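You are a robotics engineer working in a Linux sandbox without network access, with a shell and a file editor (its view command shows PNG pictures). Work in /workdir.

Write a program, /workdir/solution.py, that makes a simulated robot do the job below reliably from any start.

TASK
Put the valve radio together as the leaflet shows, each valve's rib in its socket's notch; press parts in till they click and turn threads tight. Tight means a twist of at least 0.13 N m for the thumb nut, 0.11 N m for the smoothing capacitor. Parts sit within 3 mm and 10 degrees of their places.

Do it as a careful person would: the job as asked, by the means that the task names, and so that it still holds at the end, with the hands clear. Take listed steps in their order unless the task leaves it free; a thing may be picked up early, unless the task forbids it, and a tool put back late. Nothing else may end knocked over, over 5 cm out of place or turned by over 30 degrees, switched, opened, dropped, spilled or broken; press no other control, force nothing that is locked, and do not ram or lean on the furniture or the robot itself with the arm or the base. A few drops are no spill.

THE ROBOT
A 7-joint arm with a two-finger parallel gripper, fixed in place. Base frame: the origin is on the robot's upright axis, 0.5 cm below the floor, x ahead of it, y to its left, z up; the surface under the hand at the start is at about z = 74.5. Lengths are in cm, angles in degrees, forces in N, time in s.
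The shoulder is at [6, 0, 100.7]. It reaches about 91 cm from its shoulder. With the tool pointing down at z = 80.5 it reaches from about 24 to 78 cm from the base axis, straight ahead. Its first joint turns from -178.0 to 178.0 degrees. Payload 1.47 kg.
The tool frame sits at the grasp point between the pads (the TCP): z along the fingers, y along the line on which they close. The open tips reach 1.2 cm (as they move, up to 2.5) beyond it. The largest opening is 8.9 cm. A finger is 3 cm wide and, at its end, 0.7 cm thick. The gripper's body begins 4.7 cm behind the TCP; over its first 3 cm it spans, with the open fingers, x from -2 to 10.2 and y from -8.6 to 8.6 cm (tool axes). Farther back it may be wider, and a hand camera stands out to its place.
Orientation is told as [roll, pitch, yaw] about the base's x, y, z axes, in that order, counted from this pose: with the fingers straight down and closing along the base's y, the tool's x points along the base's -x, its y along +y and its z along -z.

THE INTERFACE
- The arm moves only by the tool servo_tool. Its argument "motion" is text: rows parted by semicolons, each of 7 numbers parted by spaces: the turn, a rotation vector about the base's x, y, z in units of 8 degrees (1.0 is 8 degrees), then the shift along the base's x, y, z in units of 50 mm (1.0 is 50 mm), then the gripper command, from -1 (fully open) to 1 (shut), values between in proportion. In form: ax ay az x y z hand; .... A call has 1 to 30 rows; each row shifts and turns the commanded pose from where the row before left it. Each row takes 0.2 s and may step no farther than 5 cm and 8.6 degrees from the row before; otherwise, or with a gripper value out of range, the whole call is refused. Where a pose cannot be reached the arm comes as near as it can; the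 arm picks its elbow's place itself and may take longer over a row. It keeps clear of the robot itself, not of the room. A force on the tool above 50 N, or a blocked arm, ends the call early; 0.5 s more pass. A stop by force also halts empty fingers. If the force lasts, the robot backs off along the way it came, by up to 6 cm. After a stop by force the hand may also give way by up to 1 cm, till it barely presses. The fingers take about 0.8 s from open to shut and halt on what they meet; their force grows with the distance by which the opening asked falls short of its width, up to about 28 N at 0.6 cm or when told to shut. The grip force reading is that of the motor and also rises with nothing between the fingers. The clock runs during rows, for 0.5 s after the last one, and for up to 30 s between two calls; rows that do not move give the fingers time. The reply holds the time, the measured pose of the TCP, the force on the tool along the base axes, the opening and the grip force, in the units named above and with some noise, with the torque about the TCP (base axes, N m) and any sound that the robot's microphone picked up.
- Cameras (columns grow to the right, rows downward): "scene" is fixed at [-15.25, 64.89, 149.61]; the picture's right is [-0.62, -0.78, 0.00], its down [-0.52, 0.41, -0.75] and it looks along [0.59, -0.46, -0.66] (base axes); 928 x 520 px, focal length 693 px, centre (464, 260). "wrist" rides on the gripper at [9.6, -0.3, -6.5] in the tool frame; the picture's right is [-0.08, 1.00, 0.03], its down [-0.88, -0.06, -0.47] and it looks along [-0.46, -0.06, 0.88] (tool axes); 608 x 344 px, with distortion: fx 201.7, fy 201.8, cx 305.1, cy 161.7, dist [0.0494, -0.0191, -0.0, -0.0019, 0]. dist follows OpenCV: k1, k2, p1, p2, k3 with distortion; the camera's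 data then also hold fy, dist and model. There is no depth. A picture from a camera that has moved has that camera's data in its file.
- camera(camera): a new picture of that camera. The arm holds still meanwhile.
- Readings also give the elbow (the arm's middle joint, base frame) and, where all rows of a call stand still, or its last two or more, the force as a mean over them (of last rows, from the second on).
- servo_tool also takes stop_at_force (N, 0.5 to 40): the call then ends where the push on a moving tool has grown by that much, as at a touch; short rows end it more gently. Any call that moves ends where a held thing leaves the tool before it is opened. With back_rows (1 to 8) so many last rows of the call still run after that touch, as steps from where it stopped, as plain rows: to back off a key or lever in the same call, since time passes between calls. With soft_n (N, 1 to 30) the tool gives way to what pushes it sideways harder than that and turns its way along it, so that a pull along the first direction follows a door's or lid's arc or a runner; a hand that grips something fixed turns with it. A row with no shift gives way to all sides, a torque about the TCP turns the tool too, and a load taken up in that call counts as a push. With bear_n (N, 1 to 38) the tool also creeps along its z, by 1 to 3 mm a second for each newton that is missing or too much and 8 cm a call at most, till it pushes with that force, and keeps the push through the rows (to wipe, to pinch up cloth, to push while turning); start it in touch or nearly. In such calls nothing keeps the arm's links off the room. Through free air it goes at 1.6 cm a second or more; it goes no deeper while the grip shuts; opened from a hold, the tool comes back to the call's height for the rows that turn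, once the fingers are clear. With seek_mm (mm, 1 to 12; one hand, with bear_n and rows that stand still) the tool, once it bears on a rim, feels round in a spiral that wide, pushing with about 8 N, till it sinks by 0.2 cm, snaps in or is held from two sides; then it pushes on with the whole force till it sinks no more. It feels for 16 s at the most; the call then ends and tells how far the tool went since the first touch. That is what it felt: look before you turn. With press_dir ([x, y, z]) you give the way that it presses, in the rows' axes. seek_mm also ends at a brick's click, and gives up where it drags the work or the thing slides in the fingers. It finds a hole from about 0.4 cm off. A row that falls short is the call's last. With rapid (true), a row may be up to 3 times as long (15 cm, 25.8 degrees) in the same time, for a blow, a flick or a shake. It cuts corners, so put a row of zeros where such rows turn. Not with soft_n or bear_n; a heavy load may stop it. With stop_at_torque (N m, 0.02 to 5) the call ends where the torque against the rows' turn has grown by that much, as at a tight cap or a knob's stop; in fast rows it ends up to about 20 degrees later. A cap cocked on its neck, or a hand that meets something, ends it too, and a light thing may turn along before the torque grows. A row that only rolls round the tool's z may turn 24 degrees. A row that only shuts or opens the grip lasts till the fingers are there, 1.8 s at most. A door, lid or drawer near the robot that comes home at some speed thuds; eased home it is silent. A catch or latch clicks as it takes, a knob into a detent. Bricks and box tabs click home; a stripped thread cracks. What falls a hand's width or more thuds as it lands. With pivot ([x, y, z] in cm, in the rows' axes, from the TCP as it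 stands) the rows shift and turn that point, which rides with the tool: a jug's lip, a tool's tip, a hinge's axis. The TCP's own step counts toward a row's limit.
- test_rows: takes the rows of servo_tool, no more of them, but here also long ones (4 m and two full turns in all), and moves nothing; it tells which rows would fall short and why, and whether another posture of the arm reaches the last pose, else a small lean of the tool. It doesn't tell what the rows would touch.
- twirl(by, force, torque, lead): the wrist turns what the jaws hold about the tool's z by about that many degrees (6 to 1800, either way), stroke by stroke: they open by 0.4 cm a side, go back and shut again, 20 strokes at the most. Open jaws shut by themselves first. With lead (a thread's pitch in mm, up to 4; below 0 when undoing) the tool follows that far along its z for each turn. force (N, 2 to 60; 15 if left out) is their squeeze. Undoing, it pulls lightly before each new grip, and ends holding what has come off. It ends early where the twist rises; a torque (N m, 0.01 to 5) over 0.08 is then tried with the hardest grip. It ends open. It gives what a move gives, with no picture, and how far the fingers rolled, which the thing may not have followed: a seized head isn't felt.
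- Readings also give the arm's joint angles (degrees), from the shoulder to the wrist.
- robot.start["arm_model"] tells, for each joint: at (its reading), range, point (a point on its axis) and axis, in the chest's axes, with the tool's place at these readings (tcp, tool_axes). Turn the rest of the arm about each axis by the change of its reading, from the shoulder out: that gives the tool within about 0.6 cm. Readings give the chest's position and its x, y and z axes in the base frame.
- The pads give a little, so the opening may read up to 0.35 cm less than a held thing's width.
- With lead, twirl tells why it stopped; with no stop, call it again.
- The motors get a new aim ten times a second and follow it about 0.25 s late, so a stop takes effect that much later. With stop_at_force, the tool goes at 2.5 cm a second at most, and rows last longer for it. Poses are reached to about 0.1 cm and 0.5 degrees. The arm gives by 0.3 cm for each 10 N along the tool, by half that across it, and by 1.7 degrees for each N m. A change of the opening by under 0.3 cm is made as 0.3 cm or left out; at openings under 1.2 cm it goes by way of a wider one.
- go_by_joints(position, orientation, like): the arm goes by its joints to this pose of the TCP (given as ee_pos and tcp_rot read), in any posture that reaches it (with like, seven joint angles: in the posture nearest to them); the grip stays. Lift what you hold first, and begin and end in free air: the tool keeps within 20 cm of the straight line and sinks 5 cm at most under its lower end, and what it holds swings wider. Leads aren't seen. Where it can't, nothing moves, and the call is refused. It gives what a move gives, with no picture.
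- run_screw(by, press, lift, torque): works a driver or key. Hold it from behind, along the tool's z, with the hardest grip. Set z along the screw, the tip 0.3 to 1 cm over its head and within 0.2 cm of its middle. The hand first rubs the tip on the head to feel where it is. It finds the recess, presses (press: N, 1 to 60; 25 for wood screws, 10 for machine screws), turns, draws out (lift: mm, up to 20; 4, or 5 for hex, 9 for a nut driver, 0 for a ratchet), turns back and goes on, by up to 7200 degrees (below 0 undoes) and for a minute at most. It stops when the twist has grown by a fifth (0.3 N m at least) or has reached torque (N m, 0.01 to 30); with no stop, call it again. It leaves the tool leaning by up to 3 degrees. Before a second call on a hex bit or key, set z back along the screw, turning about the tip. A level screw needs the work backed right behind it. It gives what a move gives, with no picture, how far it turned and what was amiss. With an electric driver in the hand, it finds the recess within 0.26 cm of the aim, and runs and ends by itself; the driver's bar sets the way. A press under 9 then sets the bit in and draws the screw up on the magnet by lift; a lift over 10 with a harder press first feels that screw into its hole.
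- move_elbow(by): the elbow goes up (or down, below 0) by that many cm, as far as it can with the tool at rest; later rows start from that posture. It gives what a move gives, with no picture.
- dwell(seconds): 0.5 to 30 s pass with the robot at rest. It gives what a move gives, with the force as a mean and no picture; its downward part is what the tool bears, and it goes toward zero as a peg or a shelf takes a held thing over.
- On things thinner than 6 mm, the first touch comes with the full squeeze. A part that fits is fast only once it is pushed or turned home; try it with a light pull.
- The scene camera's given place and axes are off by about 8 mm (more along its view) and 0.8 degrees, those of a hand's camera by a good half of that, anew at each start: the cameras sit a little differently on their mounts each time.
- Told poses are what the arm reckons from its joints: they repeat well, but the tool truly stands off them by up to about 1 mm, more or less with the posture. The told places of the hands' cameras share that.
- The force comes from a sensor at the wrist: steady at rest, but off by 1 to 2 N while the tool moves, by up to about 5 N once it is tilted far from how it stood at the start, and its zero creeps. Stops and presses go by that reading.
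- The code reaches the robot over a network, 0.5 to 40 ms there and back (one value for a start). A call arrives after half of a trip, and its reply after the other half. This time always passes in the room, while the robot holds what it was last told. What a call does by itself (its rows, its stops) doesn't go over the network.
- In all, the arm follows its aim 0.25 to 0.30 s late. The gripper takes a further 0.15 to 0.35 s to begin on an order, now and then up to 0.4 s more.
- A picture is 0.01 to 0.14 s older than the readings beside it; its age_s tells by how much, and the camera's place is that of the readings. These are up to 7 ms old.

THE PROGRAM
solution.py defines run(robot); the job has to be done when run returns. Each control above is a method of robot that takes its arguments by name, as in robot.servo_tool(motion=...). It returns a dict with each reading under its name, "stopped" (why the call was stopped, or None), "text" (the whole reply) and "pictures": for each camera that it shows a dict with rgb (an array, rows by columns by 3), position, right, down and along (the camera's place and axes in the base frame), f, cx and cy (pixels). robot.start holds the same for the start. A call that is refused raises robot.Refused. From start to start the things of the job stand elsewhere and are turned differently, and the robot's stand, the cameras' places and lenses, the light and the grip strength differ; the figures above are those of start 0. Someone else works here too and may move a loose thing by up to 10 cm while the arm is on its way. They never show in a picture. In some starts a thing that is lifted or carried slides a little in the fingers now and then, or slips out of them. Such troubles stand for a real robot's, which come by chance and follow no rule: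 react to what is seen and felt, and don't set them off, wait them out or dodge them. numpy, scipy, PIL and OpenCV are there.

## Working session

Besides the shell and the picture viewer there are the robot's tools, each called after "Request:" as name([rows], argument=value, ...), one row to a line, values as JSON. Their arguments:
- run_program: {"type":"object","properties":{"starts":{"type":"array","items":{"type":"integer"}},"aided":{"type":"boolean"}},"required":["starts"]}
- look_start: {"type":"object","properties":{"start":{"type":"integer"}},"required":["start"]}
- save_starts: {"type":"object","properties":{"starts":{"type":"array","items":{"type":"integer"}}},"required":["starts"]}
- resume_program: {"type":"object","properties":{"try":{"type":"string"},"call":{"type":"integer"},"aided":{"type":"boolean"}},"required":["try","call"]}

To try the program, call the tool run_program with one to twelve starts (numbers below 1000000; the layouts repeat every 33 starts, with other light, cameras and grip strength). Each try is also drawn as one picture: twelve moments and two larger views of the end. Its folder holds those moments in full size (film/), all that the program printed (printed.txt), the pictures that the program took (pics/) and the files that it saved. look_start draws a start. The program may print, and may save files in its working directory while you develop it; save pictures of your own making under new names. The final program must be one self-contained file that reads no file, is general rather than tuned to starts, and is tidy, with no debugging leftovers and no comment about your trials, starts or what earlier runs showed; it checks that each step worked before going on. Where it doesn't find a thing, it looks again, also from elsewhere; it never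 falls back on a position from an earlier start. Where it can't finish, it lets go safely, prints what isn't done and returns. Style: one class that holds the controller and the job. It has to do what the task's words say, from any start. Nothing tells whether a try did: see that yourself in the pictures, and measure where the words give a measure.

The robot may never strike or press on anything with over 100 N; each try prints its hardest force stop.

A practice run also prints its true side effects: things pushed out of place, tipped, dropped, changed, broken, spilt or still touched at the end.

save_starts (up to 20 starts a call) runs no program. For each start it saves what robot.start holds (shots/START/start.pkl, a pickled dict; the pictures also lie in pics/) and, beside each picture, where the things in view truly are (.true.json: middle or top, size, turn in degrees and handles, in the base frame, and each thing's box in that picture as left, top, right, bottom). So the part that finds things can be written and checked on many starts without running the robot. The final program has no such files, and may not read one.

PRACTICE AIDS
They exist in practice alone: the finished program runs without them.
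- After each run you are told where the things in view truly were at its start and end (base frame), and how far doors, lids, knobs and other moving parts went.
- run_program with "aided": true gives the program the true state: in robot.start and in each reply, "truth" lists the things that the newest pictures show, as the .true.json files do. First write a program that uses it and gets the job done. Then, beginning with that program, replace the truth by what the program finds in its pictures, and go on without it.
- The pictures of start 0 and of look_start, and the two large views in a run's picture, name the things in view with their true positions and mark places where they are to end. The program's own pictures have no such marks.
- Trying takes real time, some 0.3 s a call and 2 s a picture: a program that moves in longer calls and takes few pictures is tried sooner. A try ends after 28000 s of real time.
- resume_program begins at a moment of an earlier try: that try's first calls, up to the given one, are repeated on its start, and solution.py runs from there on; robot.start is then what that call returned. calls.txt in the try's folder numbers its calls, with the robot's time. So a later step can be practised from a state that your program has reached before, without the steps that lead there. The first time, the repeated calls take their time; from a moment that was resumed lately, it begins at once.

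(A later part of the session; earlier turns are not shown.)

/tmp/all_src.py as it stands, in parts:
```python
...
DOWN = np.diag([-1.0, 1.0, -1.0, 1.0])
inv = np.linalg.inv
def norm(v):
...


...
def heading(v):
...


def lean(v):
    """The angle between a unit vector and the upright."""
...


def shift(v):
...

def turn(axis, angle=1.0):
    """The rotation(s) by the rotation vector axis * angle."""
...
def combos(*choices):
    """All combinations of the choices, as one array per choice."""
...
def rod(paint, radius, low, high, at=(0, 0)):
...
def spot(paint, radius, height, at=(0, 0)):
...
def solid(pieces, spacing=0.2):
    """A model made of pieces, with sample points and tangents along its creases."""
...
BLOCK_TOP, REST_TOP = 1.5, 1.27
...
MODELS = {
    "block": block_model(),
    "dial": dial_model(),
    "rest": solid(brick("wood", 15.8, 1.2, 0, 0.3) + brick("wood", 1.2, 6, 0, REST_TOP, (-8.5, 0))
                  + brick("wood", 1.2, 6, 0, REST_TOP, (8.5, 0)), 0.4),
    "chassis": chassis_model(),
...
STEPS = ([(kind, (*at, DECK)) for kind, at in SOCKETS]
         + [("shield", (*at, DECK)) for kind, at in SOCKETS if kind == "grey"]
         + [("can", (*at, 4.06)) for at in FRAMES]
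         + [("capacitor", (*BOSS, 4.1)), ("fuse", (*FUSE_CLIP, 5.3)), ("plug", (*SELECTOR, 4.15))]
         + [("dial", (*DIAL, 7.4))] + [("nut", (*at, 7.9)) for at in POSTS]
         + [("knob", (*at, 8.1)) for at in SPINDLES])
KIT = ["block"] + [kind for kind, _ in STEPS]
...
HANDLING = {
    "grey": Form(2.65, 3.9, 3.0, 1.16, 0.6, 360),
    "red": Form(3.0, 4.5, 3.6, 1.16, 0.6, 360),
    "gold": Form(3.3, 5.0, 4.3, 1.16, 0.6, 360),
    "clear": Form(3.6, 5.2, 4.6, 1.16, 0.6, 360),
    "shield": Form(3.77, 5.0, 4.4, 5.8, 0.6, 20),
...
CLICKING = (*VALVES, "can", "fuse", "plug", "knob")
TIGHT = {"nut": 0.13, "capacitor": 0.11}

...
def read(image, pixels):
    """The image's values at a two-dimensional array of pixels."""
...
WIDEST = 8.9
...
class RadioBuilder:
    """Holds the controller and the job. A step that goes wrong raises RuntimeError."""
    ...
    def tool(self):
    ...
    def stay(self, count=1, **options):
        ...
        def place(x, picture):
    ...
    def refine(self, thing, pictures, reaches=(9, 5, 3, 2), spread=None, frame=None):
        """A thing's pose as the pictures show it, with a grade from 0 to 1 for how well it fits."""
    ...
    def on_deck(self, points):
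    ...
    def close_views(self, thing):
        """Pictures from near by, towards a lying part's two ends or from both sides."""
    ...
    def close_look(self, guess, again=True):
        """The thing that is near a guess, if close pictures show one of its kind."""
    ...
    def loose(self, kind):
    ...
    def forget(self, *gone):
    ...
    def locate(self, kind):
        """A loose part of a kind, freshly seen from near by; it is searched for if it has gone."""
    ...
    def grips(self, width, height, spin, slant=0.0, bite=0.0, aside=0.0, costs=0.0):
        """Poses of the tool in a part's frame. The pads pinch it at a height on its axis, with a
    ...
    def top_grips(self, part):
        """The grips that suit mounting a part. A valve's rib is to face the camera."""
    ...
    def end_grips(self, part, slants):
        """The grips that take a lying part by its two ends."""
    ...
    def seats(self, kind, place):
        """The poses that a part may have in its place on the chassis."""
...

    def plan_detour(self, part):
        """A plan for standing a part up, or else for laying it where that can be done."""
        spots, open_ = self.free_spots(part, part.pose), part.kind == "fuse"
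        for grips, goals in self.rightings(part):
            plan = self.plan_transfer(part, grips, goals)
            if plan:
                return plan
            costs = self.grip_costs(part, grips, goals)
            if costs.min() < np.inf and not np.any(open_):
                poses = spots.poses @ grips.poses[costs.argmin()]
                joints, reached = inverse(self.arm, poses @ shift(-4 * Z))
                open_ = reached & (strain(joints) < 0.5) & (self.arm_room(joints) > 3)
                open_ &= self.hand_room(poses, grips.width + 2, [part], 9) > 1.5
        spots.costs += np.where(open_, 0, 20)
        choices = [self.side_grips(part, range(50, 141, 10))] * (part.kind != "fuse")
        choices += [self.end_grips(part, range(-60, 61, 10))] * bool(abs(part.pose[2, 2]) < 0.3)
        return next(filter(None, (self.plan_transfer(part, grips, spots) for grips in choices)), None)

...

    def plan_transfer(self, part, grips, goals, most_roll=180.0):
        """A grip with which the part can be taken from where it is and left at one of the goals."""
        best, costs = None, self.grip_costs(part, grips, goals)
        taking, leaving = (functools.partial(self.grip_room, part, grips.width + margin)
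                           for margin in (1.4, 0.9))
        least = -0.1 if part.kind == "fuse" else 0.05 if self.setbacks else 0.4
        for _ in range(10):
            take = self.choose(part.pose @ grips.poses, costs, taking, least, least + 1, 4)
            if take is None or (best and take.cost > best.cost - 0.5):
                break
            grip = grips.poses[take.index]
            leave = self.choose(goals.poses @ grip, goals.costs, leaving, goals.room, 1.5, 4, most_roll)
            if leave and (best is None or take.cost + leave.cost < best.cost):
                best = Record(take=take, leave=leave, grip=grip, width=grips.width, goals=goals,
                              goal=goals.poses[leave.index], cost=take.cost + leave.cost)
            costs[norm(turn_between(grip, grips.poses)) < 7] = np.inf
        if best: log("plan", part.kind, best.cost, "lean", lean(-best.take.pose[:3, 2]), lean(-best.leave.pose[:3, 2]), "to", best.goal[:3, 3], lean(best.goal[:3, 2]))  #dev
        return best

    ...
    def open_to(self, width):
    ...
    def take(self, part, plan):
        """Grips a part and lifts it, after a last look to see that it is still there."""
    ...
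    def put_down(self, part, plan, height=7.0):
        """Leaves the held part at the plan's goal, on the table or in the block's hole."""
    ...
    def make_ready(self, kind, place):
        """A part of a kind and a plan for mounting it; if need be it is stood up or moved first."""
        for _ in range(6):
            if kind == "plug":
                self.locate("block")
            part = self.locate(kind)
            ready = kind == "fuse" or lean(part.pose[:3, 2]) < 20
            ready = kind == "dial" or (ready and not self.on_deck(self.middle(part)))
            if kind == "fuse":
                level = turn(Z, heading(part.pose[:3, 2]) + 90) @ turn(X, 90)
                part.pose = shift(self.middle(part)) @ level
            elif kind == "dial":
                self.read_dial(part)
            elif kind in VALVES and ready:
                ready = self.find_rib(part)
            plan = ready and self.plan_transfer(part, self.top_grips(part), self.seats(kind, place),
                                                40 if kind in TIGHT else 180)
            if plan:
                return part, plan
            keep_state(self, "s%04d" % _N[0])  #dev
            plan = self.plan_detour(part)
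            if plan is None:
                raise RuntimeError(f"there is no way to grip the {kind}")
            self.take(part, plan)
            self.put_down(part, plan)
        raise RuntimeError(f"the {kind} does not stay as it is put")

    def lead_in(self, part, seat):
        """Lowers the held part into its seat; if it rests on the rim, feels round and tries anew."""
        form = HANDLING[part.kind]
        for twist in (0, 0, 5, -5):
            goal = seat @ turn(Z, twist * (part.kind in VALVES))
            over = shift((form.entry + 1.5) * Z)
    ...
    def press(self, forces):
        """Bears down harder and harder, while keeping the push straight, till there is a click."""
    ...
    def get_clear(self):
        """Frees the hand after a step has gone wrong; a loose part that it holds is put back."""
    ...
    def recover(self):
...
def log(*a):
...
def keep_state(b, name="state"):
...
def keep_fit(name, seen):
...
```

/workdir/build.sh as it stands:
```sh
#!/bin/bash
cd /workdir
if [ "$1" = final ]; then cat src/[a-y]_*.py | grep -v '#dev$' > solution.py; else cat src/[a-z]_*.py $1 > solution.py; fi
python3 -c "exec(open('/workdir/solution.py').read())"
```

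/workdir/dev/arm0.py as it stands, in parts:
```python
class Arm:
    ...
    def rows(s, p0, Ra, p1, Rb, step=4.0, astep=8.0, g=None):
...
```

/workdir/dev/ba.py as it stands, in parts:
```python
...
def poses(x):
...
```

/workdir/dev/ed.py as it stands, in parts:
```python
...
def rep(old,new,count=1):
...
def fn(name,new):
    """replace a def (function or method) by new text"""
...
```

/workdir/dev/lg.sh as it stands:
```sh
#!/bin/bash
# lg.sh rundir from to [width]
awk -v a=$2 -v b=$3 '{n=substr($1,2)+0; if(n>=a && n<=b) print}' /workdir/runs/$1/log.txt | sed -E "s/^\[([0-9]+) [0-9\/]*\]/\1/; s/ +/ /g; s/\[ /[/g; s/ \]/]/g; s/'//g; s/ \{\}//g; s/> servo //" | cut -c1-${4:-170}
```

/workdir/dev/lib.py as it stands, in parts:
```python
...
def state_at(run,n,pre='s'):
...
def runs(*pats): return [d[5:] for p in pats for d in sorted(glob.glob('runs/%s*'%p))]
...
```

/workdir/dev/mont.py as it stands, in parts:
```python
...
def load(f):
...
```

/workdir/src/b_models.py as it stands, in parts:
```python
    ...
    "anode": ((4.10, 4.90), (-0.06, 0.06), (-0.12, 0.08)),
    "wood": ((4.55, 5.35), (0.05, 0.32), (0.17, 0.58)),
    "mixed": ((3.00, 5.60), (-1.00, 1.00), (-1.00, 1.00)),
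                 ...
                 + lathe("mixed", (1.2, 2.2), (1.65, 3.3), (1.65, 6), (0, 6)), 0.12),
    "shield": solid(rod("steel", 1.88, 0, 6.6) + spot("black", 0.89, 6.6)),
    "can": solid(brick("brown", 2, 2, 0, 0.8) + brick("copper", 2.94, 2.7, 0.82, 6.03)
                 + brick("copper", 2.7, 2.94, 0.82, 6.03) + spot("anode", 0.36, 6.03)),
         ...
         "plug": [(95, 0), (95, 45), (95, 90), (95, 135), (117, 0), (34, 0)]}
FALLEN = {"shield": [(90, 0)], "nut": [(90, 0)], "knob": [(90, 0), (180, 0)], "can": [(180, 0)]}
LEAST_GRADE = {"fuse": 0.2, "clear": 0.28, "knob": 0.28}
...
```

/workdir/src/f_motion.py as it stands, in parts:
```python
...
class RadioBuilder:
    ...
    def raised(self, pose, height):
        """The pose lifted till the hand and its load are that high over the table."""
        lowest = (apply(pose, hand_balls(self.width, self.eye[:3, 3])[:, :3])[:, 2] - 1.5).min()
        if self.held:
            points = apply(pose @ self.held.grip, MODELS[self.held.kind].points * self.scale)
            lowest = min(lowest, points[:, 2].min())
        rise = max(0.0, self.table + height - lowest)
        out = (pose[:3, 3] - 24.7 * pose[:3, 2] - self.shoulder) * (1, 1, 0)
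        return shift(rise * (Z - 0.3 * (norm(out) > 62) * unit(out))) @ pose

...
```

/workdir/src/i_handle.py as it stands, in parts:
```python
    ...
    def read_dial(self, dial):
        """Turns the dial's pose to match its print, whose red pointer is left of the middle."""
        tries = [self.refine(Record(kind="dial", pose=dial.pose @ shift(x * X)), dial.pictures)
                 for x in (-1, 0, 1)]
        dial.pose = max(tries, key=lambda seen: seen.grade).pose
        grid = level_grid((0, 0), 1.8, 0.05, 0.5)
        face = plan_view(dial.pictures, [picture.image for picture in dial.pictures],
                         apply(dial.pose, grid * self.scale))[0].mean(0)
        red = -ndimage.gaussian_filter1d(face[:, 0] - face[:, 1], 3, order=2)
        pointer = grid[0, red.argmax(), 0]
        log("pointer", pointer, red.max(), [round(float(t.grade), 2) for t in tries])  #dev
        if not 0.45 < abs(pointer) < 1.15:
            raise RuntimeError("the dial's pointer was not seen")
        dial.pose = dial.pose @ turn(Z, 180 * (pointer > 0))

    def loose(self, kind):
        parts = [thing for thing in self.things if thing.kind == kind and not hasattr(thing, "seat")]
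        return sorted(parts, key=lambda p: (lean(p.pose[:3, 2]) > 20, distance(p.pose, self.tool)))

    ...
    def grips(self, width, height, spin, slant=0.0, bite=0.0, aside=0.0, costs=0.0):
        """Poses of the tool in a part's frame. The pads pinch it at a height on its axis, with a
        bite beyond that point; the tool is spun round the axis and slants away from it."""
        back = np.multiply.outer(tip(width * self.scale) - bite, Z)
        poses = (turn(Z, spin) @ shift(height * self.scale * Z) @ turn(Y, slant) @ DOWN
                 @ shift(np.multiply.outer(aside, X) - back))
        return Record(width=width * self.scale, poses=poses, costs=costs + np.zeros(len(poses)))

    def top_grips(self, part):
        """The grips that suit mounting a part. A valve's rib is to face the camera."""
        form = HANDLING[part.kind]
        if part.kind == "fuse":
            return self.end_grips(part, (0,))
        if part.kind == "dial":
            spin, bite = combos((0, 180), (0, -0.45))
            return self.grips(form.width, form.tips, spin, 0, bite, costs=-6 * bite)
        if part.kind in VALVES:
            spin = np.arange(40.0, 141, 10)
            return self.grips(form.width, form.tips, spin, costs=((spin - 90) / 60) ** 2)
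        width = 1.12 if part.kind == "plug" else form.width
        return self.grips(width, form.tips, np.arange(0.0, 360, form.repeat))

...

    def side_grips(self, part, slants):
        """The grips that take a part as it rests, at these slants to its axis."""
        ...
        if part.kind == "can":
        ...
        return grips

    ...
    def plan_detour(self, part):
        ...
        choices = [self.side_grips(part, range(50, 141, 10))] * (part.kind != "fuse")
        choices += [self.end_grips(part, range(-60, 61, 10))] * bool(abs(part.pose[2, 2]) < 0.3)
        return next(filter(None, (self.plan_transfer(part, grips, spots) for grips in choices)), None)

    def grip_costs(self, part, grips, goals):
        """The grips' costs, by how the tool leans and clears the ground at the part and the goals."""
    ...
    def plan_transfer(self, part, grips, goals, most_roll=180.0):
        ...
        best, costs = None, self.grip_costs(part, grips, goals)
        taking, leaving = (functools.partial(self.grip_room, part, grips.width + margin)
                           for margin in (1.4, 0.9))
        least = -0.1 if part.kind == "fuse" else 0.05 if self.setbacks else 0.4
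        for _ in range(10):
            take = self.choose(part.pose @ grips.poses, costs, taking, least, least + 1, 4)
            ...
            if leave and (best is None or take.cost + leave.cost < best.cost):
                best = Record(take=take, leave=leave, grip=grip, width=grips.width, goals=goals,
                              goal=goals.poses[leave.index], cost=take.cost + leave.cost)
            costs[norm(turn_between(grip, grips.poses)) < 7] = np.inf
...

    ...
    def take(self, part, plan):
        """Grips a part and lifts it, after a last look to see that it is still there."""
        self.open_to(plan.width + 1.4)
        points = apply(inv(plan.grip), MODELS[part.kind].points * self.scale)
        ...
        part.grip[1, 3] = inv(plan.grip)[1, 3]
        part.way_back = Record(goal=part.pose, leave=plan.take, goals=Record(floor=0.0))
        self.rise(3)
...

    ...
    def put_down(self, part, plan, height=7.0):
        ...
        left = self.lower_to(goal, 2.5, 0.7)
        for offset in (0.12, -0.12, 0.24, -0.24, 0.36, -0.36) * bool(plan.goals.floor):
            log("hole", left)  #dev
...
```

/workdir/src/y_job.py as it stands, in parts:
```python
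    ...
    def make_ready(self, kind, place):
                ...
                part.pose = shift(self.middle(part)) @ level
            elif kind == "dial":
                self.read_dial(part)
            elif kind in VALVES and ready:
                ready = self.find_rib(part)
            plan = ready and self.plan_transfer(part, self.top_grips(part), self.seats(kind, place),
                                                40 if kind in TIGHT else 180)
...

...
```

```bash
cd /workdir && cp -r src src_old4 && cat > /tmp/e1.py <<'E'
exec(open('/workdir/dev/ed.py').read())
# shield with its open end
rep('''    "wood": ((4.55''','''    "shade": ((3.00, 4.75), (-0.10, 0.12), (-0.20, 0.20)),
    "wood": ((4.55''')
rep('''    "shield": solid(rod("steel", 1.88, 0, 6.6) + spot("black", 0.89, 6.6)),''',
'''    "shield": solid(rod("steel", 1.88, 0, 6.6) + spot("black", 0.89, 6.6)
                    + spot("shade", 1.7, -0.04)),''')
rep('''FALLEN = {"shield": [(90, 0)], "nut": [(90, 0)], "knob": [(90, 0), (180, 0)], "can": [(180, 0)]}''',
'''FALLEN = {"shield": [(90, 0), (180, 0)], "knob": [(90, 0), (180, 0)], "nut": [(90, 0)],
          "can": [(180, 0)]}''')
# rest
rep('''        dial.pose = dial.pose @ turn(Z, 180 * (pointer > 0))
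''','''        dial.pose = dial.pose @ turn(Z, 180 * (pointer > 0))
        if abs(dial.pose[2, 3] - self.table - REST_TOP) < 0.5:
            self.forget(*self.loose("rest"))
            self.things.append(Record(kind="rest", pose=shift(-REST_TOP * Z) @ dial.pose))
''')
rep('''        if kind == "dial":
            rest = Record(kind="rest", pose=shift(-REST_TOP * Z) @ part.way_back.goal)
            rest = self.close_look(rest, False) or rest
            self.things.append(rest)
''','''        for rest in self.loose("rest") * (kind == "dial"):
            rest = self.close_look(rest, False) or rest
            self.things.append(rest)
''')
# wrong width
rep('''        if self.held:
            self.put_down(self.held, self.held.way_back, 2.5)
''','''        if self.held:
            self.held.width = self.state["opening"] + 0.1
            self.put_down(self.held, self.held.way_back, 2.5)
''')
# dial grips
rep('''            spin, bite = combos((0, 180), (0, -0.45))
            return self.grips(form.width, form.tips, spin, 0, bite, costs=-6 * bite)''',
'''            spin, bite, aside = combos((0, 180), (0, -0.45), range(-9, 10, 3))
            return self.grips(form.width, form.tips, spin, 0, bite, aside, abs(aside) - 6 * bite)''')
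rep('''        poses = (turn(Z, spin) @ shift(height * self.scale * Z) @ turn(Y, slant) @ DOWN
                 @ shift(np.multiply.outer(aside, X) - back))''','''        poses = (turn(Z, spin) @ shift(np.multiply.outer(height, self.scale * Z)) @ turn(Y, slant)
                 @ DOWN @ shift(np.multiply.outer(aside, X) - back))''')
fn('side_grips','''
    def side_grips(self, part, slants, shares=(0,)):
        """The grips that take a part as it rests, at these slants to its axis, and by these
        shares of its length off the usual place."""
        form, lying = HANDLING[part.kind], 20 < lean(part.pose[:3, 2]) < 160
        rolls = (0, -8, 8, -16, 16, -22, 22) if lying else range(0, 360, 15)
        if part.kind == "can":
            rolls = (0,) if lying else range(0, 360, 90)
        roll, slant, flip, share, bite, aside = combos(
            rolls, slants, (-1, 1), shares, (0.3, 0.5, 0.75, 1.0, 1.3), (0, -0.4, 0.4, -0.8, 0.8))
        spin = lying * heading(part.pose[2, :2]) + roll + 90 * (1 - flip)
        height = form.side + share * MODELS[part.kind].high[2]
        costs = 1.5 / np.minimum(bite, 1.5 - abs(aside)) + lying * (roll / 12) ** 2 + 5 * abs(share)
        return self.grips(form.width, height, spin, slant * flip, bite, aside, costs)
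''')
rep('''        choices += [self.end_grips(part, range(-60, 61, 10))] * bool(abs(part.pose[2, 2]) < 0.3)
''','''        choices += [self.end_grips(part, range(-60, 61, 10))] * bool(abs(part.pose[2, 2]) < 0.3)
        if part.kind != "fuse" and self.setbacks:
            choices.append(self.side_grips(part, range(0, 181, 15), (0, -0.3, -0.15, 0.15)))
''')
rep('''        taking, leaving = (functools.partial(self.grip_room, part, grips.width + margin)
                           for margin in (1.4, 0.9))
        least = -0.1 if part.kind == "fuse" else 0.05 if self.setbacks else 0.4
''','''        spare = 1.4 if self.cramped < 2 else 0.7
        taking, leaving = (functools.partial(self.grip_room, part, grips.width + margin)
                           for margin in (spare, 0.9))
        least = min(np.interp(self.cramped, (0, 1, 2, 5), (0.4, 0.05, 0.05, -0.4)),
                    -0.1 if part.kind == "fuse" else 1)
''')
rep('''                best = Record(take=take, leave=leave, grip=grip, width=grips.width, goals=goals,
                              goal=goals.poses[leave.index], cost=take.cost + leave.cost)''',
'''                best = Record(take=take, leave=leave, cost=take.cost + leave.cost, grip=grip,
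                              width=grips.width, spare=spare, floor=goals.floor,
                              goal=goals.poses[leave.index])''')
rep('self.open_to(plan.width + 1.4)','self.open_to(plan.width + plan.spare)')
rep('Record(goal=part.pose, leave=plan.take, goals=Record(floor=0.0))','Record(goal=part.pose, leave=plan.take, floor=0.0)')
rep('bool(plan.goals.floor)','bool(plan.floor)')
E
python3 /tmp/e1.py; grep -n "setbacks" src/[a-y]*.py
```

```text
src/f_motion.py:18:        self.setbacks, self.dice = 0, np.random.default_rng(0)
src/f_motion.py:86:        The arm must also be able to draw back from it by as much as is asked. After setbacks
src/f_motion.py:89:        costs = costs + 0.3 * self.setbacks * self.dice.random(len(costs))
src/h_parts.py:15:            askew = self.on_deck(middle) or (thing.kind == "dial" and self.setbacks)
src/h_parts.py:127:                                                   self.setbacks > 0):
src/h_parts.py:154:                                     0 if large else 1, self.setbacks > 0)[:1]:
src/i_handle.py:233:        if part.kind != "fuse" and self.setbacks:
src/i_handle.py:311:        if not hidden and (seen.grade < 0.15 / (1 + self.setbacks) or aside > 0.5):
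src/y_job.py:41:            if not self.fix_chassis([picture]) and not self.setbacks:
src/y_job.py:173:    # ---- setbacks and the whole job
src/y_job.py:206:        for self.setbacks in itertools.count():
src/y_job.py:208:                if self.setbacks:
src/y_job.py:214:                if self.setbacks >= 6:
```

```bash
cd /workdir && cat > /tmp/e2.py <<'E'
exec(open('/workdir/dev/ed.py').read())
rep('''        spare = 1.4 if self.cramped < 2 else 0.7
        taking''','''        spare, least = margins[0], min(margins[1], -0.1 if part.kind == "fuse" else 1)
        taking''')
rep('''        least = min(np.interp(self.cramped, (0, 1, 2, 5), (0.4, 0.05, 0.05, -0.4)),
                    -0.1 if part.kind == "fuse" else 1)
''','')
rep('def plan_transfer(self, part, grips, goals, most_roll=180.0):','def plan_transfer(self, part, grips, goals, margins, most_roll=180.0):')
rep('def plan_detour(self, part):','def plan_detour(self, part, margins):')
rep('plan = self.plan_transfer(part, grips, goals)','plan = self.plan_transfer(part, grips, goals, margins)')
rep('''        if part.kind != "fuse" and self.setbacks:
''','''        if part.kind != "fuse" and (self.setbacks or margins != MARGINS[0]):
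''')
rep('''        return next(filter(None, (self.plan_transfer(part, grips, spots) for grips in choices)), None)''',
'''        plans = (self.plan_transfer(part, grips, spots, margins) for grips in choices)
        return next(filter(None, plans), None)''')
rep('''            plan = ready and self.plan_transfer(part, self.top_grips(part), self.seats(kind, place),
                                                40 if kind in TIGHT else 180)
            if plan:
                return part, plan
            keep_state(self, "s%04d" % _N[0])  #dev
            plan = self.plan_detour(part)
            if plan is None:
                raise RuntimeError(f"there is no way to grip the {kind}")
''','''            keep_state(self, "s%04d" % _N[0])  #dev
            for margins in MARGINS:
                if margins != MARGINS[0]: log("MARGINS", margins)  #dev
                plan = ready and self.plan_transfer(part, self.top_grips(part), seats, margins,
                                                    40 if kind in TIGHT else 180)
                if plan:
                    return part, plan
                plan = self.plan_detour(part, margins)
                if plan:
                    break
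            else:
                raise RuntimeError(f"there is no way to grip the {kind}")
''')
rep('''            part = self.locate(kind)
            ready =''','''            part, seats = self.locate(kind), self.seats(kind, place)
            ready =''')
rep('''TIGHT = {"nut"''','''# From ample to scant: how much wider than a part the fingers open, and the room left round them.
MARGINS = [(1.4, 0.4), (1.0, 0.25), (0.7, 0.1), (0.6, -0.1), (0.6, -0.35)]
TIGHT = {"nut"''')
fn('insert','''
    def dropped_in(self, part, seat):
        """Whether a part has slipped out of the fingers straight into its seat."""
        home = self.chassis.pose @ seat
        self.stay(3)
        if self.state["opening"] > 0.6 or norm((self.tool - home)[:2, 3]) > 4:
            return False
        self.get_clear()
        part.pose = shift(0.3 * Z) @ home
        seen = self.refine(part, self.close_views(part), spread=(0.3, 0.3, 0.5, 4, 4, 4))
        log("DROPPED IN", seen.grade, (seen.pose - home)[:3, 3]); keep_fit("in", seen)  #dev
        return seen.grade > 0.4 and norm((seen.pose - home)[:2, 3]) < 0.35

    def insert(self, kind, place):
        """Brings a part into its seat, and presses it in or starts its thread."""
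        part, plan = self.make_ready(kind, place)
        seat = inv(self.chassis.pose) @ plan.goal
        self.take(part, plan)
        self.sounds = ""
        try:
            self.travel(shift((HANDLING[kind].entry + 2.5) * Z) @ plan.leave.pose, plan.leave.joints)
            self.lead_in(part, seat)
        except RuntimeError:
            if not self.dropped_in(part, seat):
                raise
            self.things.append(part)
            self.lost = None
        part.seat, part.place, part.hold = seat, place, plan.leave
        part.pose = self.chassis.pose @ seat
        if self.held:
            if kind in TIGHT:
                self.run_rows([np.r_[15 * Z, 0, 0, 0]] * 6, bear_n=3)
                self.run_rows([np.r_[-15 * Z, 0, 0, 0]] * 11, bear_n=5, stop_at_torque=0.12)
            elif kind not in ("fuse", "dial"):
                self.press((8, 16) if kind == "shield" else (8, 16, 24))
            part.hold = Record(pose=self.tool, joints=self.joints)
        return part
''')
E
python3 /tmp/e2.py; cat > dev/exp.py <<'E'

def _drop_test():
    import sys
    plain_travel = RadioBuilder.travel
    PLAN = {"shield": 3, "nut": 3, "knob": 3, "dial": 2, "fuse": 3, "plug": 2, "clear": 2, "capacitor": 1, "can": 1, "gold": 1, "red": 1}
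    def travel(self, goal, joints):
        if self.held and self.due and sys._getframe(1).f_code.co_name == "insert":
            rows_of = self.run_rows
            def run_rows(rows, jaw=None, **o):
                at = self.tool[:3, 3] + np.cumsum([r[3:] for r in rows], 0); ok = np.flatnonzero(~self.on_deck(at))
                k = int(self.dice.random() ** 1.5 * len(ok))
                if self.due == 1 and self.dice.random() < 0.35 and norm((at[-1] - goal[:3, 3])) < 1: k = len(rows)
                if k: rows_of(rows[:k])
                del self.run_rows; self.due -= 1
                log("DROP", self.held.kind, self.tool[:3, 3] - self.table * Z, "SEAT" * (k == len(rows)))
                self.stay(2, jaw=1 - 2 * min(self.held.width + 0.7, WIDEST) / WIDEST)
                raise RuntimeError("dropped on purpose")
            self.run_rows = run_rows
            try: return plain_travel(self, goal, joints)
            finally: self.__dict__.pop("run_rows", None)
        return plain_travel(self, goal, joints)
    def attempt(self, step, *a):
        import traceback
        self.failures, self.setbacks, self.due = [], 0, PLAN.get(a[0], 0) if a else 0
        while True:
            try:
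                if self.setbacks: self.recover()
                return step(*a)
            except Exception as e:
                log("TROUBLE", e, [(f.name, f.lineno) for f in traceback.extract_tb(e.__traceback__)][1:]); keep_state(self, "t%04d" % _N[0])
                self.setbacks += 1
                if "on purpose" in str(e): self.setbacks, self.failures = 1, []
                if self.setbacks > 6 or not isinstance(e, RuntimeError):
                    log("GIVE UP", a[:1], repr(e), [(f.name, f.lineno) for f in traceback.extract_tb(e.__traceback__)][-3:])
                    if isinstance(e, LookupError): KIT.remove(a[0])
                    try: self.get_clear()
                    except Exception: pass
                    return
    RadioBuilder.travel, RadioBuilder.attempt = travel, attempt
_drop_test()
E
cat > /tmp/ng3.py <<'E'
exec(open('/workdir/dev/lib.py').read()); log=lambda *a:None
C='57:172 57:450 57:2732 59:566 59:742 59:1513 59:2265 60:1905 61:2543 61:2723 62:2322 63:669 63:1834 63:2140 64:635 64:3849'.split()
for c in C:
    s,n=c.split(':'); run='019_start'+s; b=state_at(run,int(n),'s'); part=b.things[-1]; t=time.time()
    for m in MARGINS:
        plan=part.kind=='dial' and b.plan_transfer(part,b.top_grips(part),b.seats('dial',STEPS[12][1]),m) or b.plan_detour(part,m)
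        if plan: break
    print(c,part.kind,m,plan and (round(plan.cost,1),int(lean(-plan.take.pose[:3,2])),int(lean(plan.goal[:3,2]))),'%.0fs'%(time.time()-t),flush=True)
E
./build.sh && python3 /tmp/ng3.py
```

```text
57:172 grey (1.0, 0.25) (np.float64(7.8), 8, 90) 4s
57:450 red (0.6, -0.1) (np.float64(8.1), 13, 91) 7s
57:2732 knob (1.4, 0.4) (np.float64(8.5), 9, 170) 6s
59:566 gold (1.4, 0.4) (np.float64(10.3), 8, 90) 7s
59:742 clear (1.4, 0.4) (np.float64(7.4), 9, 80) 7s
59:1513 capacitor (0.6, -0.1) (np.float64(12.2), 23, 89) 11s
59:2265 knob (0.7, 0.1) (np.float64(7.4), 10, 175) 13s
60:1905 dial (0.6, -0.35) (np.float64(7.5), 0, 0) 1s
61:2543 nut (0.6, -0.35) (np.float64(6.9), 15, 0) 13s
61:2723 knob (0.6, -0.35) (np.float64(28.3), 25, 140) 28s
62:2322 nut (0.7, 0.1) (np.float64(6.5), 12, 89) 3s
63:669 gold (0.6, -0.35) None 17s
63:1834 nut (0.7, 0.1) (np.float64(10.5), 0, 0) 4s
63:2140 knob (1.0, 0.25) (np.float64(8.7), 15, 0) 1s
64:635 clear (0.7, 0.1) (np.float64(9.8), 8, 86) 15s
64:3849 knob (0.6, -0.1) (np.float64(6.8), 16, 163) 19s
```

```bash
cd /workdir && ./build.sh dev/exp.py
```

```text
(no output)
```

Request:
run_program(starts=[65,66,67,68,69,70], aided=true)

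```text
start 65: the program ran to its end; ended at 4878 s after 3007 calls; force stops 0; side effects: none; picture: runs/020_start65/film.png
truly, at the start (base frame, cm): radio chassis middle [45.0, 12.2, 78.9], turned -93.0 degrees; round shield middle [57.5, 51.9, 77.6], turned 117.0 degrees; round shield middle [59.6, 43.5, 77.6], turned 51.0 degrees; dial plate middle [54.1, -25.8, 75.9], turned -175.0 degrees; grey radio valve middle [39.5, 43.2, 75.7], turned 94.0 degrees; grey radio valve middle [37.0, 57.6, 75.7], turned 4.0 degrees; red radio valve middle [26.1, 46.2, 75.8], turned -41.0 degrees; gold radio valve middle [32.7, 35.3, 76.0], turned -81.0 degrees; clear radio valve middle [38.3, 49.2, 76.1], turned 134.0 degrees; square coil can middle [48.8, 45.7, 75.9], turned -169.0 degrees; cream knob middle [30.7, 19.1, 75.4], turned -141.0 degrees; thumb nut middle [31.9, 13.1, 75.1], turned -3.0 degrees; square coil can middle [60.9, 22.7, 75.9], turned -72.0 degrees; cream knob middle [49.2, 61.2, 75.4], turned 32.0 degrees; thumb nut middle [36.0, -20.5, 75.1], turned 55.0 degrees; smoothing capacitor middle [61.3, 6.0, 75.8], turned 96.0 degrees
truly, at the end (base frame, cm): radio chassis middle [45.0, 12.2, 78.9], turned -93.0 degrees; round shield middle [52.1, 25.5, 81.4], turned -15.0 degrees; round shield middle [51.8, 19.4, 81.4], turned 169.0 degrees; dial plate middle [48.7, -10.0, 76.2], turned -154.0 degrees; red radio valve middle [51.4, 13.5, 81.5], turned -92.0 degrees; gold radio valve middle [51.1, 7.5, 81.8], turned -95.0 degrees; clear radio valve middle [44.3, -0.3, 82.3], turned -96.0 degrees; square coil can middle [45.8, 16.8, 81.2], turned 86.0 degrees; cream knob middle [37.4, 45.9, 75.8], turned -155.0 degrees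; thumb nut middle [40.1, 27.1, 82.5], turned 30.0 degrees; square coil can middle [46.1, 22.8, 81.2], turned 176.0 degrees; cream knob middle [39.8, 22.6, 83.0], turned -134.0 degrees; thumb nut middle [38.5, -11.1, 75.1], turned 9.0 degrees; smoothing capacitor middle [45.4, 10.9, 81.5], turned -129.0 degrees; voltage link middle [45.1, 5.6, 79.9], turned 87.0 degrees; cartridge fuse middle [40.5, -9.4, 75.0], turned -80.0 degrees
real 3304 cpu 370

start 66: the program ran to its end; ended at 4163 s after 2594 calls; force stops 0; side effects: none; picture: runs/020_start66/film.png
truly, at the start (base frame, cm): radio chassis middle [42.2, 9.7, 78.9], turned -102.0 degrees; round shield middle [54.5, 42.3, 77.6], turned -120.0 degrees; round shield middle [41.4, 45.3, 77.6], turned -58.0 degrees; dial plate middle [35.9, -29.9, 75.9], turned 14.0 degrees; grey radio valve middle [34.7, 36.2, 75.7], turned -137.0 degrees; grey radio valve middle [43.6, 35.2, 75.7], turned -140.0 degrees; red radio valve middle [66.9, 36.6, 75.8], turned 155.0 degrees; gold radio valve middle [59.4, 18.7, 76.0], turned 9.0 degrees; clear radio valve middle [57.5, 33.6, 76.1], turned -48.0 degrees; square coil can middle [25.2, 22.3, 75.9], turned 166.0 degrees; cream knob middle [27.2, -18.3, 75.4], turned -160.0 degrees; thumb nut middle [59.2, -1.2, 75.1], turned 54.0 degrees; square coil can middle [40.3, 54.6, 75.9], turned 178.0 degrees; cream knob middle [28.5, 36.8, 75.4], turned 80.0 degrees; thumb nut middle [28.2, 9.2, 75.1], turned -62.0 degrees; smoothing capacitor middle [49.9, -18.9, 76.3], turned -11.0 degrees
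truly, at the end (base frame, cm): radio chassis middle [42.2, 9.7, 78.9], turned -102.0 degrees; round shield middle [50.1, 16.0, 81.4], turned 88.0 degrees; round shield middle [51.3, 21.9, 81.4], turned -74.0 degrees; dial plate middle [37.2, 14.7, 81.7], turned -102.0 degrees; red radio valve middle [48.8, 10.1, 81.5], turned -101.0 degrees; gold radio valve middle [47.6, 4.1, 81.9], turned -107.0 degrees; clear radio valve middle [39.6, -2.7, 82.4], turned -102.0 degrees; square coil can middle [44.9, 20.2, 81.2], turned -102.0 degrees; cream knob middle [25.9, -14.9, 75.8], turned -112.0 degrees; thumb nut middle [39.5, 25.3, 82.5], turned -125.0 degrees; square coil can middle [43.6, 14.2, 81.2], turned 79.0 degrees; cream knob middle [30.1, 41.5, 75.8], turned 166.0 degrees; thumb nut middle [29.7, 11.3, 75.4], turned 0.0 degrees; smoothing capacitor middle [42.4, 8.3, 81.6], turned 113.0 degrees; voltage link middle [41.3, 3.1, 80.0], turned -102.0 degrees; cartridge fuse middle [33.6, -7.4, 75.0], turned -154.0 degrees
real 2939 cpu 244

start 67: the program ran to its end; ended at 4702 s after 2887 calls; force stops 0; side effects: none; picture: runs/020_start67/film.png
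truly, at the start (base frame, cm): radio chassis middle [54.0, 3.4, 79.1], turned -86.0 degrees; round shield middle [70.8, 14.1, 77.7], turned 140.0 degrees; round shield middle [66.4, 28.7, 77.7], turned -93.0 degrees; dial plate middle [62.0, -39.1, 76.0], turned 43.0 degrees; grey radio valve middle [70.4, 4.1, 75.7], turned -68.0 degrees; grey radio valve middle [45.6, 38.7, 75.7], turned -175.0 degrees; red radio valve middle [59.0, 32.7, 75.9], turned -77.0 degrees; gold radio valve middle [69.4, 37.9, 76.1], turned -149.0 degrees; clear radio valve middle [54.9, 48.8, 76.1], turned -30.0 degrees; square coil can middle [44.1, 25.1, 76.0], turned 69.0 degrees; cream knob middle [59.4, 27.2, 75.5], turned -33.0 degrees; thumb nut middle [40.3, 4.8, 75.1], turned 20.0 degrees; square coil can middle [71.5, 50.0, 76.0], turned -152.0 degrees; cream knob middle [45.6, 52.2, 75.5], turned -107.0 degrees; thumb nut middle [41.7, -23.9, 75.1], turned -62.0 degrees; smoothing capacitor middle [39.6, -14.8, 75.9], turned -57.0 degrees
truly, at the end (base frame, cm): radio chassis middle [54.0, 3.4, 79.1], turned -86.0 degrees; round shield middle [59.9, 11.7, 81.5], turned 2.0 degrees; round shield middle [59.4, 17.8, 81.5], turned -170.0 degrees; dial plate middle [47.8, 6.9, 81.9], turned -86.0 degrees; red radio valve middle [60.3, 5.6, 81.7], turned -85.0 degrees; gold radio valve middle [60.8, -0.5, 82.0], turned -85.0 degrees; clear radio valve middle [55.0, -9.4, 82.5], turned -85.0 degrees; square coil can middle [53.6, 14.3, 81.3], turned 95.0 degrees; thumb nut middle [46.9, 17.8, 82.7], turned -57.0 degrees; square coil can middle [54.1, 8.2, 81.3], turned -176.0 degrees; cream knob middle [42.4, 53.3, 75.9], turned 171.0 degrees; thumb nut middle [48.6,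 -4.3, 82.7], turned -94.0 degrees; smoothing capacitor middle [54.6, 2.1, 81.7], turned 17.0 degrees; voltage link middle [55.0, -3.2, 80.1], turned 95.0 degrees; cartridge fuse middle [51.2, -15.2, 75.1], turned -10.0 degrees
real 3280 cpu 327

start 68: the program ran to its end; ended at 4021 s after 2463 calls; force stops 0; side effects: none; picture: runs/020_start68/film.png
truly, at the start (base frame, cm): radio chassis middle [46.7, 3.9, 77.9], turned -110.0 degrees; round shield middle [65.3, 19.7, 76.6], turned 86.0 degrees; round shield middle [38.3, 32.5, 76.6], turned 105.0 degrees; dial plate middle [40.4, -32.4, 75.0], turned -4.0 degrees; grey radio valve middle [42.9, 45.5, 74.7], turned 104.0 degrees; grey radio valve middle [34.5, 23.2, 74.7], turned 21.0 degrees; red radio valve middle [54.5, 27.6, 74.8], turned 90.0 degrees; gold radio valve middle [31.3, 16.4, 75.0], turned 65.0 degrees; clear radio valve middle [63.8, 41.3, 75.1], turned -66.0 degrees; square coil can middle [44.0, 53.4, 74.9], turned 80.0 degrees; cream knob middle [28.7, 4.1, 74.4], turned 39.0 degrees; thumb nut middle [30.2, -1.0, 74.1], turned 30.0 degrees; square coil can middle [45.1, 31.4, 74.9], turned 68.0 degrees; cream knob middle [59.7, 31.8, 74.4], turned 141.0 degrees; thumb nut middle [26.6, -34.5, 74.1], turned -71.0 degrees; smoothing capacitor middle [58.8, -17.8, 74.8], turned 77.0 degrees
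truly, at the end (base frame, cm): radio chassis middle [46.7, 3.9, 77.9], turned -110.0 degrees; round shield middle [57.2, 14.5, 80.3], turned 50.0 degrees; round shield middle [55.2, 8.9, 80.3], turned 96.0 degrees; dial plate middle [42.6, 9.5, 80.6], turned -111.0 degrees; grey radio valve middle [55.1, 8.9, 79.9], turned -111.0 degrees; grey radio valve middle [57.1, 14.5, 79.9], turned -110.0 degrees; red radio valve middle [53.1, 3.3, 80.4], turned -111.0 degrees; gold radio valve middle [51.1, -2.2, 80.8], turned -106.0 degrees; clear radio valve middle [42.4, -7.7, 81.2], turned -110.0 degrees; square coil can middle [48.7, 8.1, 80.1], turned -20.0 degrees; cream knob middle [40.4, 3.5, 81.9], turned -29.0 degrees; thumb nut middle [46.3, 19.5, 81.4], turned 90.0 degrees; square coil can middle [50.7, 13.7, 80.1], turned 160.0 degrees; cream knob middle [44.7, 15.3, 81.9], turned -152.0 degrees; thumb nut middle [34.5, -12.7, 74.4], turned -47.0 degrees; smoothing capacitor middle [46.7, 2.6, 80.4], turned 25.0 degrees
real 2736 cpu 257

start 69: the program ran to its end; ended at 5021 s after 3199 calls; force stops 14, the hardest at 576 N; side effects: gram shield0 on the floor; picture: runs/020_start69/film.png
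truly, at the start (base frame, cm): radio chassis middle [38.9, 15.9, 78.3], turned -79.0 degrees; round shield middle [28.0, 38.4, 77.0], turned 4.0 degrees; round shield middle [48.8, 60.8, 77.0], turned -79.0 degrees; dial plate middle [50.3, -17.9, 75.2], turned 21.0 degrees; grey radio valve middle [43.8, 52.8, 75.0], turned 20.0 degrees; grey radio valve middle [26.8, 58.4, 75.0], turned 96.0 degrees; red radio valve middle [30.8, 51.6, 75.2], turned 44.0 degrees; gold radio valve middle [22.3, 46.4, 75.4], turned -92.0 degrees; clear radio valve middle [18.5, 61.2, 75.4], turned 42.0 degrees; square coil can middle [21.0, 17.0, 75.3], turned -171.0 degrees; cream knob middle [20.2, 37.7, 74.7], turned 48.0 degrees; thumb nut middle [33.4, -16.4, 74.4], turned -34.0 degrees; square coil can middle [39.2, 40.6, 75.3], turned 174.0 degrees; cream knob middle [23.0, 33.6, 74.7], turned -76.0 degrees; thumb nut middle [28.3, 2.0, 74.4], turned -54.0 degrees; smoothing capacitor middle [54.4, 8.5, 75.2], turned -72.0 degrees
truly, at the end (base frame, cm): radio chassis middle [38.9, 16.0, 78.3], turned -79.0 degrees; round shield middle [49.2, 65.5, 77.0], turned -158.0 degrees; dial plate middle [32.5, 18.6, 81.1], turned -79.0 degrees; grey radio valve middle [43.6, 24.7, 80.4], turned -78.0 degrees; grey radio valve middle [26.8, 58.4, 75.0], turned 96.0 degrees; red radio valve middle [44.8, 18.8, 80.8], turned -82.0 degrees; gold radio valve middle [46.0, 12.9, 81.2], turned -82.0 degrees; clear radio valve middle [41.2, 3.6, 81.7], turned -78.0 degrees; square coil can middle [38.4, 20.7, 80.5], turned 101.0 degrees; cream knob middle [31.2, 24.8, 82.4], turned -1.0 degrees; square coil can middle [37.3, 26.6, 80.5], turned -79.0 degrees; cream knob middle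 [29.0, 38.5, 75.1], turned 17.0 degrees; thumb nut middle [30.3, 29.3, 82.2], turned 148.0 degrees; smoothing capacitor middle [39.6, 14.8, 80.9], turned 42.0 degrees; voltage link middle [40.6, 9.6, 79.3], turned -79.0 degrees; cartridge fuse middle [43.1, -9.0, 76.2], turned -72.0 degrees
Not certain: the nut holds, but may not be fully home.
real 3351 cpu 443

start 70: the program ran to its end; ended at 4502 s after 2829 calls; force stops 0; side effects: gram nut1 on the floor; picture: runs/020_start70/film.png
truly, at the start (base frame, cm): radio chassis middle [45.8, 9.8, 79.5], turned -95.0 degrees; round shield middle [53.6, 35.3, 78.1], turned 115.0 degrees; round shield middle [48.1, 60.5, 78.1], turned 134.0 degrees; dial plate middle [48.4, -29.3, 76.3], turned -178.0 degrees; grey radio valve middle [63.2, 25.4, 76.1], turned 156.0 degrees; grey radio valve middle [33.9, 34.1, 76.1], turned 138.0 degrees; red radio valve middle [40.9, 40.6, 76.2], turned -55.0 degrees; gold radio valve middle [61.7, 10.6, 76.4], turned 49.0 degrees; clear radio valve middle [36.2, 60.5, 76.5], turned -113.0 degrees; square coil can middle [60.3, 49.9, 76.3], turned 7.0 degrees; cream knob middle [51.7, 53.3, 75.8], turned -138.0 degrees; thumb nut middle [58.3, -13.0, 75.4], turned -87.0 degrees; square coil can middle [55.1, 43.3, 76.3], turned -10.0 degrees; cream knob middle [47.4, 43.2, 75.8], turned -141.0 degrees; thumb nut middle [31.1, -7.3, 75.4], turned -82.0 degrees; smoothing capacitor middle [62.6, -0.2, 76.2], turned -118.0 degrees
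truly, at the end (base frame, cm): 
real 3040 cpu 296
```

```bash
cd /workdir; python3 dev/drops.py 020 | cut -c1-1500; grep -n "force on the tool passed\|blocked" runs/020_start69/log.txt | grep -v TROUBLE | cut -c1-200 | head -20
```

```text
65 shie@734, 838 has been moved || capa@1314, 1345 held thing left tool || fuse@1446, 1477 no way to grip+++++, **1538 ('fuse',) RuntimeError('there is no way to gri || plug@1609, 1643 fingers met somethin+ || dial@1885, 1922 not in fingers as it+, 1968 fingers met somethin, 1988 not in fingers as it++, **2035 ('dial',) RuntimeError('the dial is not in the || nut@2056, 2088 held thing left tool, 2109 no way to grip || nut@2181, 2270 no way to grip++++++, **2350 ('nut',) RuntimeError('there is no way to grip || knob@2477, 2630 does not stay as it , 2702 has been moved, 3002 was not found, **3002 ('knob',) LookupError('the knob was not found'
66 PED@952, 973 can has been moved || fuse@1359, 1406 has been moved, 1424 not in fingers as it, 1451 no way to grip+++, **1486 ('fuse',) RuntimeError('there is no way to gri || nut@1876, 2003 not in fingers as it, 2035 fingers met somethin+++++, **2166 ('nut',) RuntimeError('the fingers met somethi || knob@2253, 2297 not in fingers as it+++++, **2418 ('knob',) RuntimeError('the knob is not in the, 2439 not in fingers as it++++++, **2584 ('knob',) RuntimeError('the knob is not in the
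67 shie@877, 917 held thing left tool, 1004 something in way of+++, 1062 held thing left tool || fuse@1512, 1541 no way to grip+++++, **1631 ('fuse',) RuntimeError('there is no way to gri || knob@2389, 2635 was not found, **2635 ('knob',) LookupError('the knob was not found', 2882 was not found, **2882 ('knob',) LookupError('the knob was not found'
68 can@958, 1064 held thing left tool || capa@1172, 1250 held thing left tool || fuse@1389, 1572 was not found, **1572 ('fuse',) LookupError('the fuse was not found' || dial@1695, 1724 's pointer was not s || PED@1755, 1771 dial not fast || nut@1914, 2036 fingers met somethin++++++, **2138 ('nut',) RuntimeError('the fingers met somethi
69 PED@901, 946 clear has been moved || clea@1083, 1170 fingers met somethin, 1425 shield was not found, **1425 ('shield',) LookupError('the shield was not fo, 1677 shield was not found, **1677 ('shield',) LookupError('the shield was not fo || can@1737, 1755 a move fell short || capa@1970, 2056 a move was stopped: ++++++, **2102 ('fuse',) RuntimeError('a move was stopped: th || nut@2653, 2697 fingers met somethin, 2710 no way to grip, 2728 fingers met somethin+, 2759 no way to grip, 2775 fingers met somethin, **2775 ('nut',) RuntimeError('the fingers met somethi || knob@3045, 3152 a move was stopped: , 3158 force on tool passed, 3166 a move was stopped: +++, **3194 ('knob',) RuntimeError('a move was stopped: th
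70 clea@605, 611 something in way of+++++, **631 ('clear',) RuntimeError('something is in the w, 646 fingers met somethin || shie@876, 904 has been moved || dial@1916, 1944 fingers met somethin+++++, **2025 ('dial',) RuntimeError('the fingers met someth || nut@2074, 2154 not in fingers as it, 2198 fingers met somethin || nut@2238, 2326 no way to grip, 2343 fingers met somethin+++++, **2447 ('nut',) RuntimeError('the fingers met somethi || knob@2532, 2824 was not found, **2824 ('knob',) LookupError('the knob was not found'
{'red': (0, 6), 'PED': (0, 16), 'gold': (0, 6), 'clear': (3, 12), 'shield': (0, 30), 'can': (0, 12), 'capacitor': (1, 6), 'fuse': (4, 8), 'plug': (0, 12), 'dial': (2, 11), 'nut': (5, 23), 'knob': (7, 20)}
24:[107 159/195]   > go_by {} z 99.31 F [-3.6 -1.4  3.6] T [-0.07  0.15  0.01] open 8.88 {'stopped': 'the force on the tool passed its limit at 80 N (the readings are from after the stop); the command
413:[2056 3152/2121]   > go_by {} z 94.83 F [-3.7 -0.6  3.4] T [-0.03 -0.08 -0.11] open 0.00 {'stopped': 'the force on the tool passed its limit at 152 N (the readings are from after the stop); the co
416:[2064 3164/2129]   > go_by {} z 100.54 F [-3.5  0.  -3.5] T [ 0.13 -0.45 -0.25] open 0.00 {'stopped': 'the force on the tool passed its limit at 124 N (the readings are from after the stop); the c
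419:[2072 3174/2135]   > go_by {} z 97.93 F [-4.   0.9  3.5] T [-0.06 -0.17 -0.23] open 0.00 {'stopped': 'the force on the tool passed its limit at 576 N (the readings are from after the stop); the co
422:[2079 3185/2141]   > go_by {} z 100.07 F [-2.9  1.2 -3.5] T [ 0.12 -0.37 -0.3 ] open 0.00 {'stopped': 'the force on the tool passed its limit at 76 N (the readings are from after the stop); the co
425:[2086 3195/2147]   > go_by {} z 96.52 F [-4.2  0.6  3.3] T [ 0.   -0.25 -0.16] open 0.00 {'stopped': 'the force on the tool passed its limit at 117 N (the readings are from after the stop); the co
428:[2094 3206/2154]   > go_by {} z 95.67 F [-6.  -0.4  9.3] T [ 0.02 -0.37 -0.16] open 0.00 {'stopped': 'the force on the tool passed its limit at 190 N (the readings are from after the stop); the co
431:[2102 3217/2162]   > go_by {} z 95.11 F [-3.9 -0.6  3.2] T [-0.06 -0.21 -0.2 ] open 0.00 {'stopped': 'the force on the tool passed its limit at 134 N (the readings are from after the stop); the co
433:[2102 3218/2162] GIVE UP ('fuse',) RuntimeError('a move was stopped: the force on the tool passed its limit at 134 N (the readings are from after the stop); the commanded pose is now the measured 
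709:[3152 4946/3314]   > go_by {} z 80.14 F [-5.5  1.   2.1] T [ 0.   -0.18 -0.03] open 2.07 {'stopped': 'the force on the tool passed its limit at 50 N (the readings are from after the stop); the com
712:[3158 4954/3320]   > servo {} z 84.27 F [-10.6   0.    0.3] T [ 0.   -0.16  0.1 ] open 2.15 {'stopped': 'stopped in row 17: the force on the tool passed its limit at 81 N (the readings are from af
715:[3166 4971/3327]   > go_by {} z 87.48 F [-4.2 -0.2  0.9] T [-0.04 -0.19  0.05] open 1.96 {'stopped': 'the force on the tool passed its limit at 98 N (the readings are from after the stop); the com
718:[3177 4985/3335]   > go_by {} z 84.53 F [-9.7 -2.8  3.2] T [ 0.09 -0.02  0.08] open 2.00 {'stopped': 'the force on the tool passed its limit at 73 N (the readings are from after the stop); the com
721:[3186 5002/3343]   > go_by {} z 91.73 F [-2.7 -1.4  1.5] T [ 0.09 -0.18  0.05] open 2.00 {'stopped': 'the force on the tool passed its limit at 306 N (the readings are from after the stop); the co
724:[3194 5013/3348]   > go_by {} z 87.08 F [-2.7  0.   1.9] T [-0.06 -0.23 -0.06] open 1.96 {'stopped': 'the force on the tool passed its limit at 111 N (the readings are from after the stop); the co
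726:[3194 5014/3348] GIVE UP ('knob',) RuntimeError('a move was stopped: the force on the tool passed its limit at 111 N (the readings are from after the stop); the commanded pose is now the measured 
```

```bash
cd /workdir && dev/lg.sh 020_start69 0 110 150 | grep -v stock; grep -h "leaflet " runs/0{15,16,17,19,20}_*/log.txt | awk '{print $4}' | sort -n | tr '\n' ' '; cat > /tmp/lf.py <<'E'
exec(open('/workdir/dev/lib.py').read()); log=lambda *a:None
R=collections.defaultdict(list)
for run in runs('012','013','014','015','016','017','019','020'):
    try: S=pickle.load(open('runs/%s/state.pkl'%run,'rb'))
    except Exception: continue
    c,l=S['things'][:2]; rel=inv(c.pose)@l.pose; s=int(run.split('start')[1])
    R[s%33].append('%d:(%.0f %.0f %.0f)'%(s,rel[0,3],rel[1,3],heading(rel[:3,0])))
print('; '.join('L%d '%k+' '.join(v) for k,v in sorted(R.items())))
E
python3 /tmp/lf.py
```

```text
9 chassis 0.77 [39.2 16.03 74.5] -80.0
9 calibrate 0.81 [-0.14 -0.06 -0.82 0.85 -0.03 0.22 0.02 -0.37 -0.12 0.06 0.27] [0.9 0.91 5.66 1.47 0.03 1.35 1.48 5.68 1.22 1.14 1.18]
33 calibrate 0.82 [-0.14 -0.08 0.11 0.02 -0. -0.17 -0. 0.06 0.13 -0.03 0.05] [0.04 0.03 0.17 0.3 0.01 0.1 0.15 0.19 0.21 0.22 0.24]
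33 leaflet 1.35 [-8. 19.8 0. 1.]
86 look shield [(0.12, 0.2, 0)] [48.9 60.73 76.89] 
94 look fuse [(0.11, 0.18, 90)] [82.43 -51.93 74.27] 
103 look clear [(0.36, 0.48, 82)] [18.7 61.21 75.35] 
103 TIGHT WAY 0.95
107 > go_by z 99.31 F [-3.6 -1.4 3.6] T [-0.07 0.15 0.01] open 8.88 {stopped: the force on the tool passed its limit at 80 N (the readings are from af
107 TROUBLE a move was stopped: the force on the tool passed its limit at 80 N (the readings are from after the stop); the commanded pose is now the m
0.83 0.86 0.89 0.98 1.01 1.03 1.07 1.09 1.1 1.1 1.1 1.11 1.11 1.11 1.12 1.13 1.15 1.16 1.16 1.17 1.19 1.19 1.2 1.2 1.2 1.21 1.23 1.25 1.25 1.25 1.27 1.28 1.29 1.29 1.3 1.32 1.32 1.35 1.36 1.37 1.38 1.4 1.4 1.41 1.45 1.49 L0 33:(1 25 13) 66:(1 25 11); L1 34:(4 26 12) 67:(5 26 12); L2 35:(8 23 10) 68:(8 22 10); L3 36:(-6 20 -1) 69:(-8 20 -0); L4 37:(-4 24 -0) 70:(-2 25 1); L5 38:(6 20 -14); L6 39:(4 28 9); L7 40:(15 21 1); L8 41:(-2 26 3); L9 42:(2 26 14); L10 43:(8 24 6); L11 44:(4 30 8); L12 45:(5 29 -11); L13 13:(7 28 -12) 46:(7 28 -11); L14 14:(7 25 11) 47:(7 25 11); L15 15:(0 24 1) 48:(2 24 1); L16 16:(11 25 11) 49:(11 24 9); L17 17:(-2 29 -1) 50:(-4 29 -1); L18 51:(-1 30 -6); L19 52:(2 26 17); L20 20:(-5 25 2) 53:(-11 26 -0); L21 21:(-5 25 -8) 54:(-6 25 -8); L22 22:(11 30 -4) 55:(10 30 -4); L23 23:(-12 28 -6) 56:(-11 27 -6); L24 24:(12 21 -8) 57:(13 22 -5); L25 25:(-10 27 -16) 58:(-9 26 -15); L26 26:(-6 26 5) 59:(-5 26 5); L27 27:(4 23 1) 60:(5 23 2); L28 28:(7 26 8) 61:(8 26 9); L29 62:(5 23 -7); L30 63:(-7 26 5); L31 64:(-17 27 -18); L32 65:(0 28 16)
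```

View /workdir/runs/020_start69/film.png

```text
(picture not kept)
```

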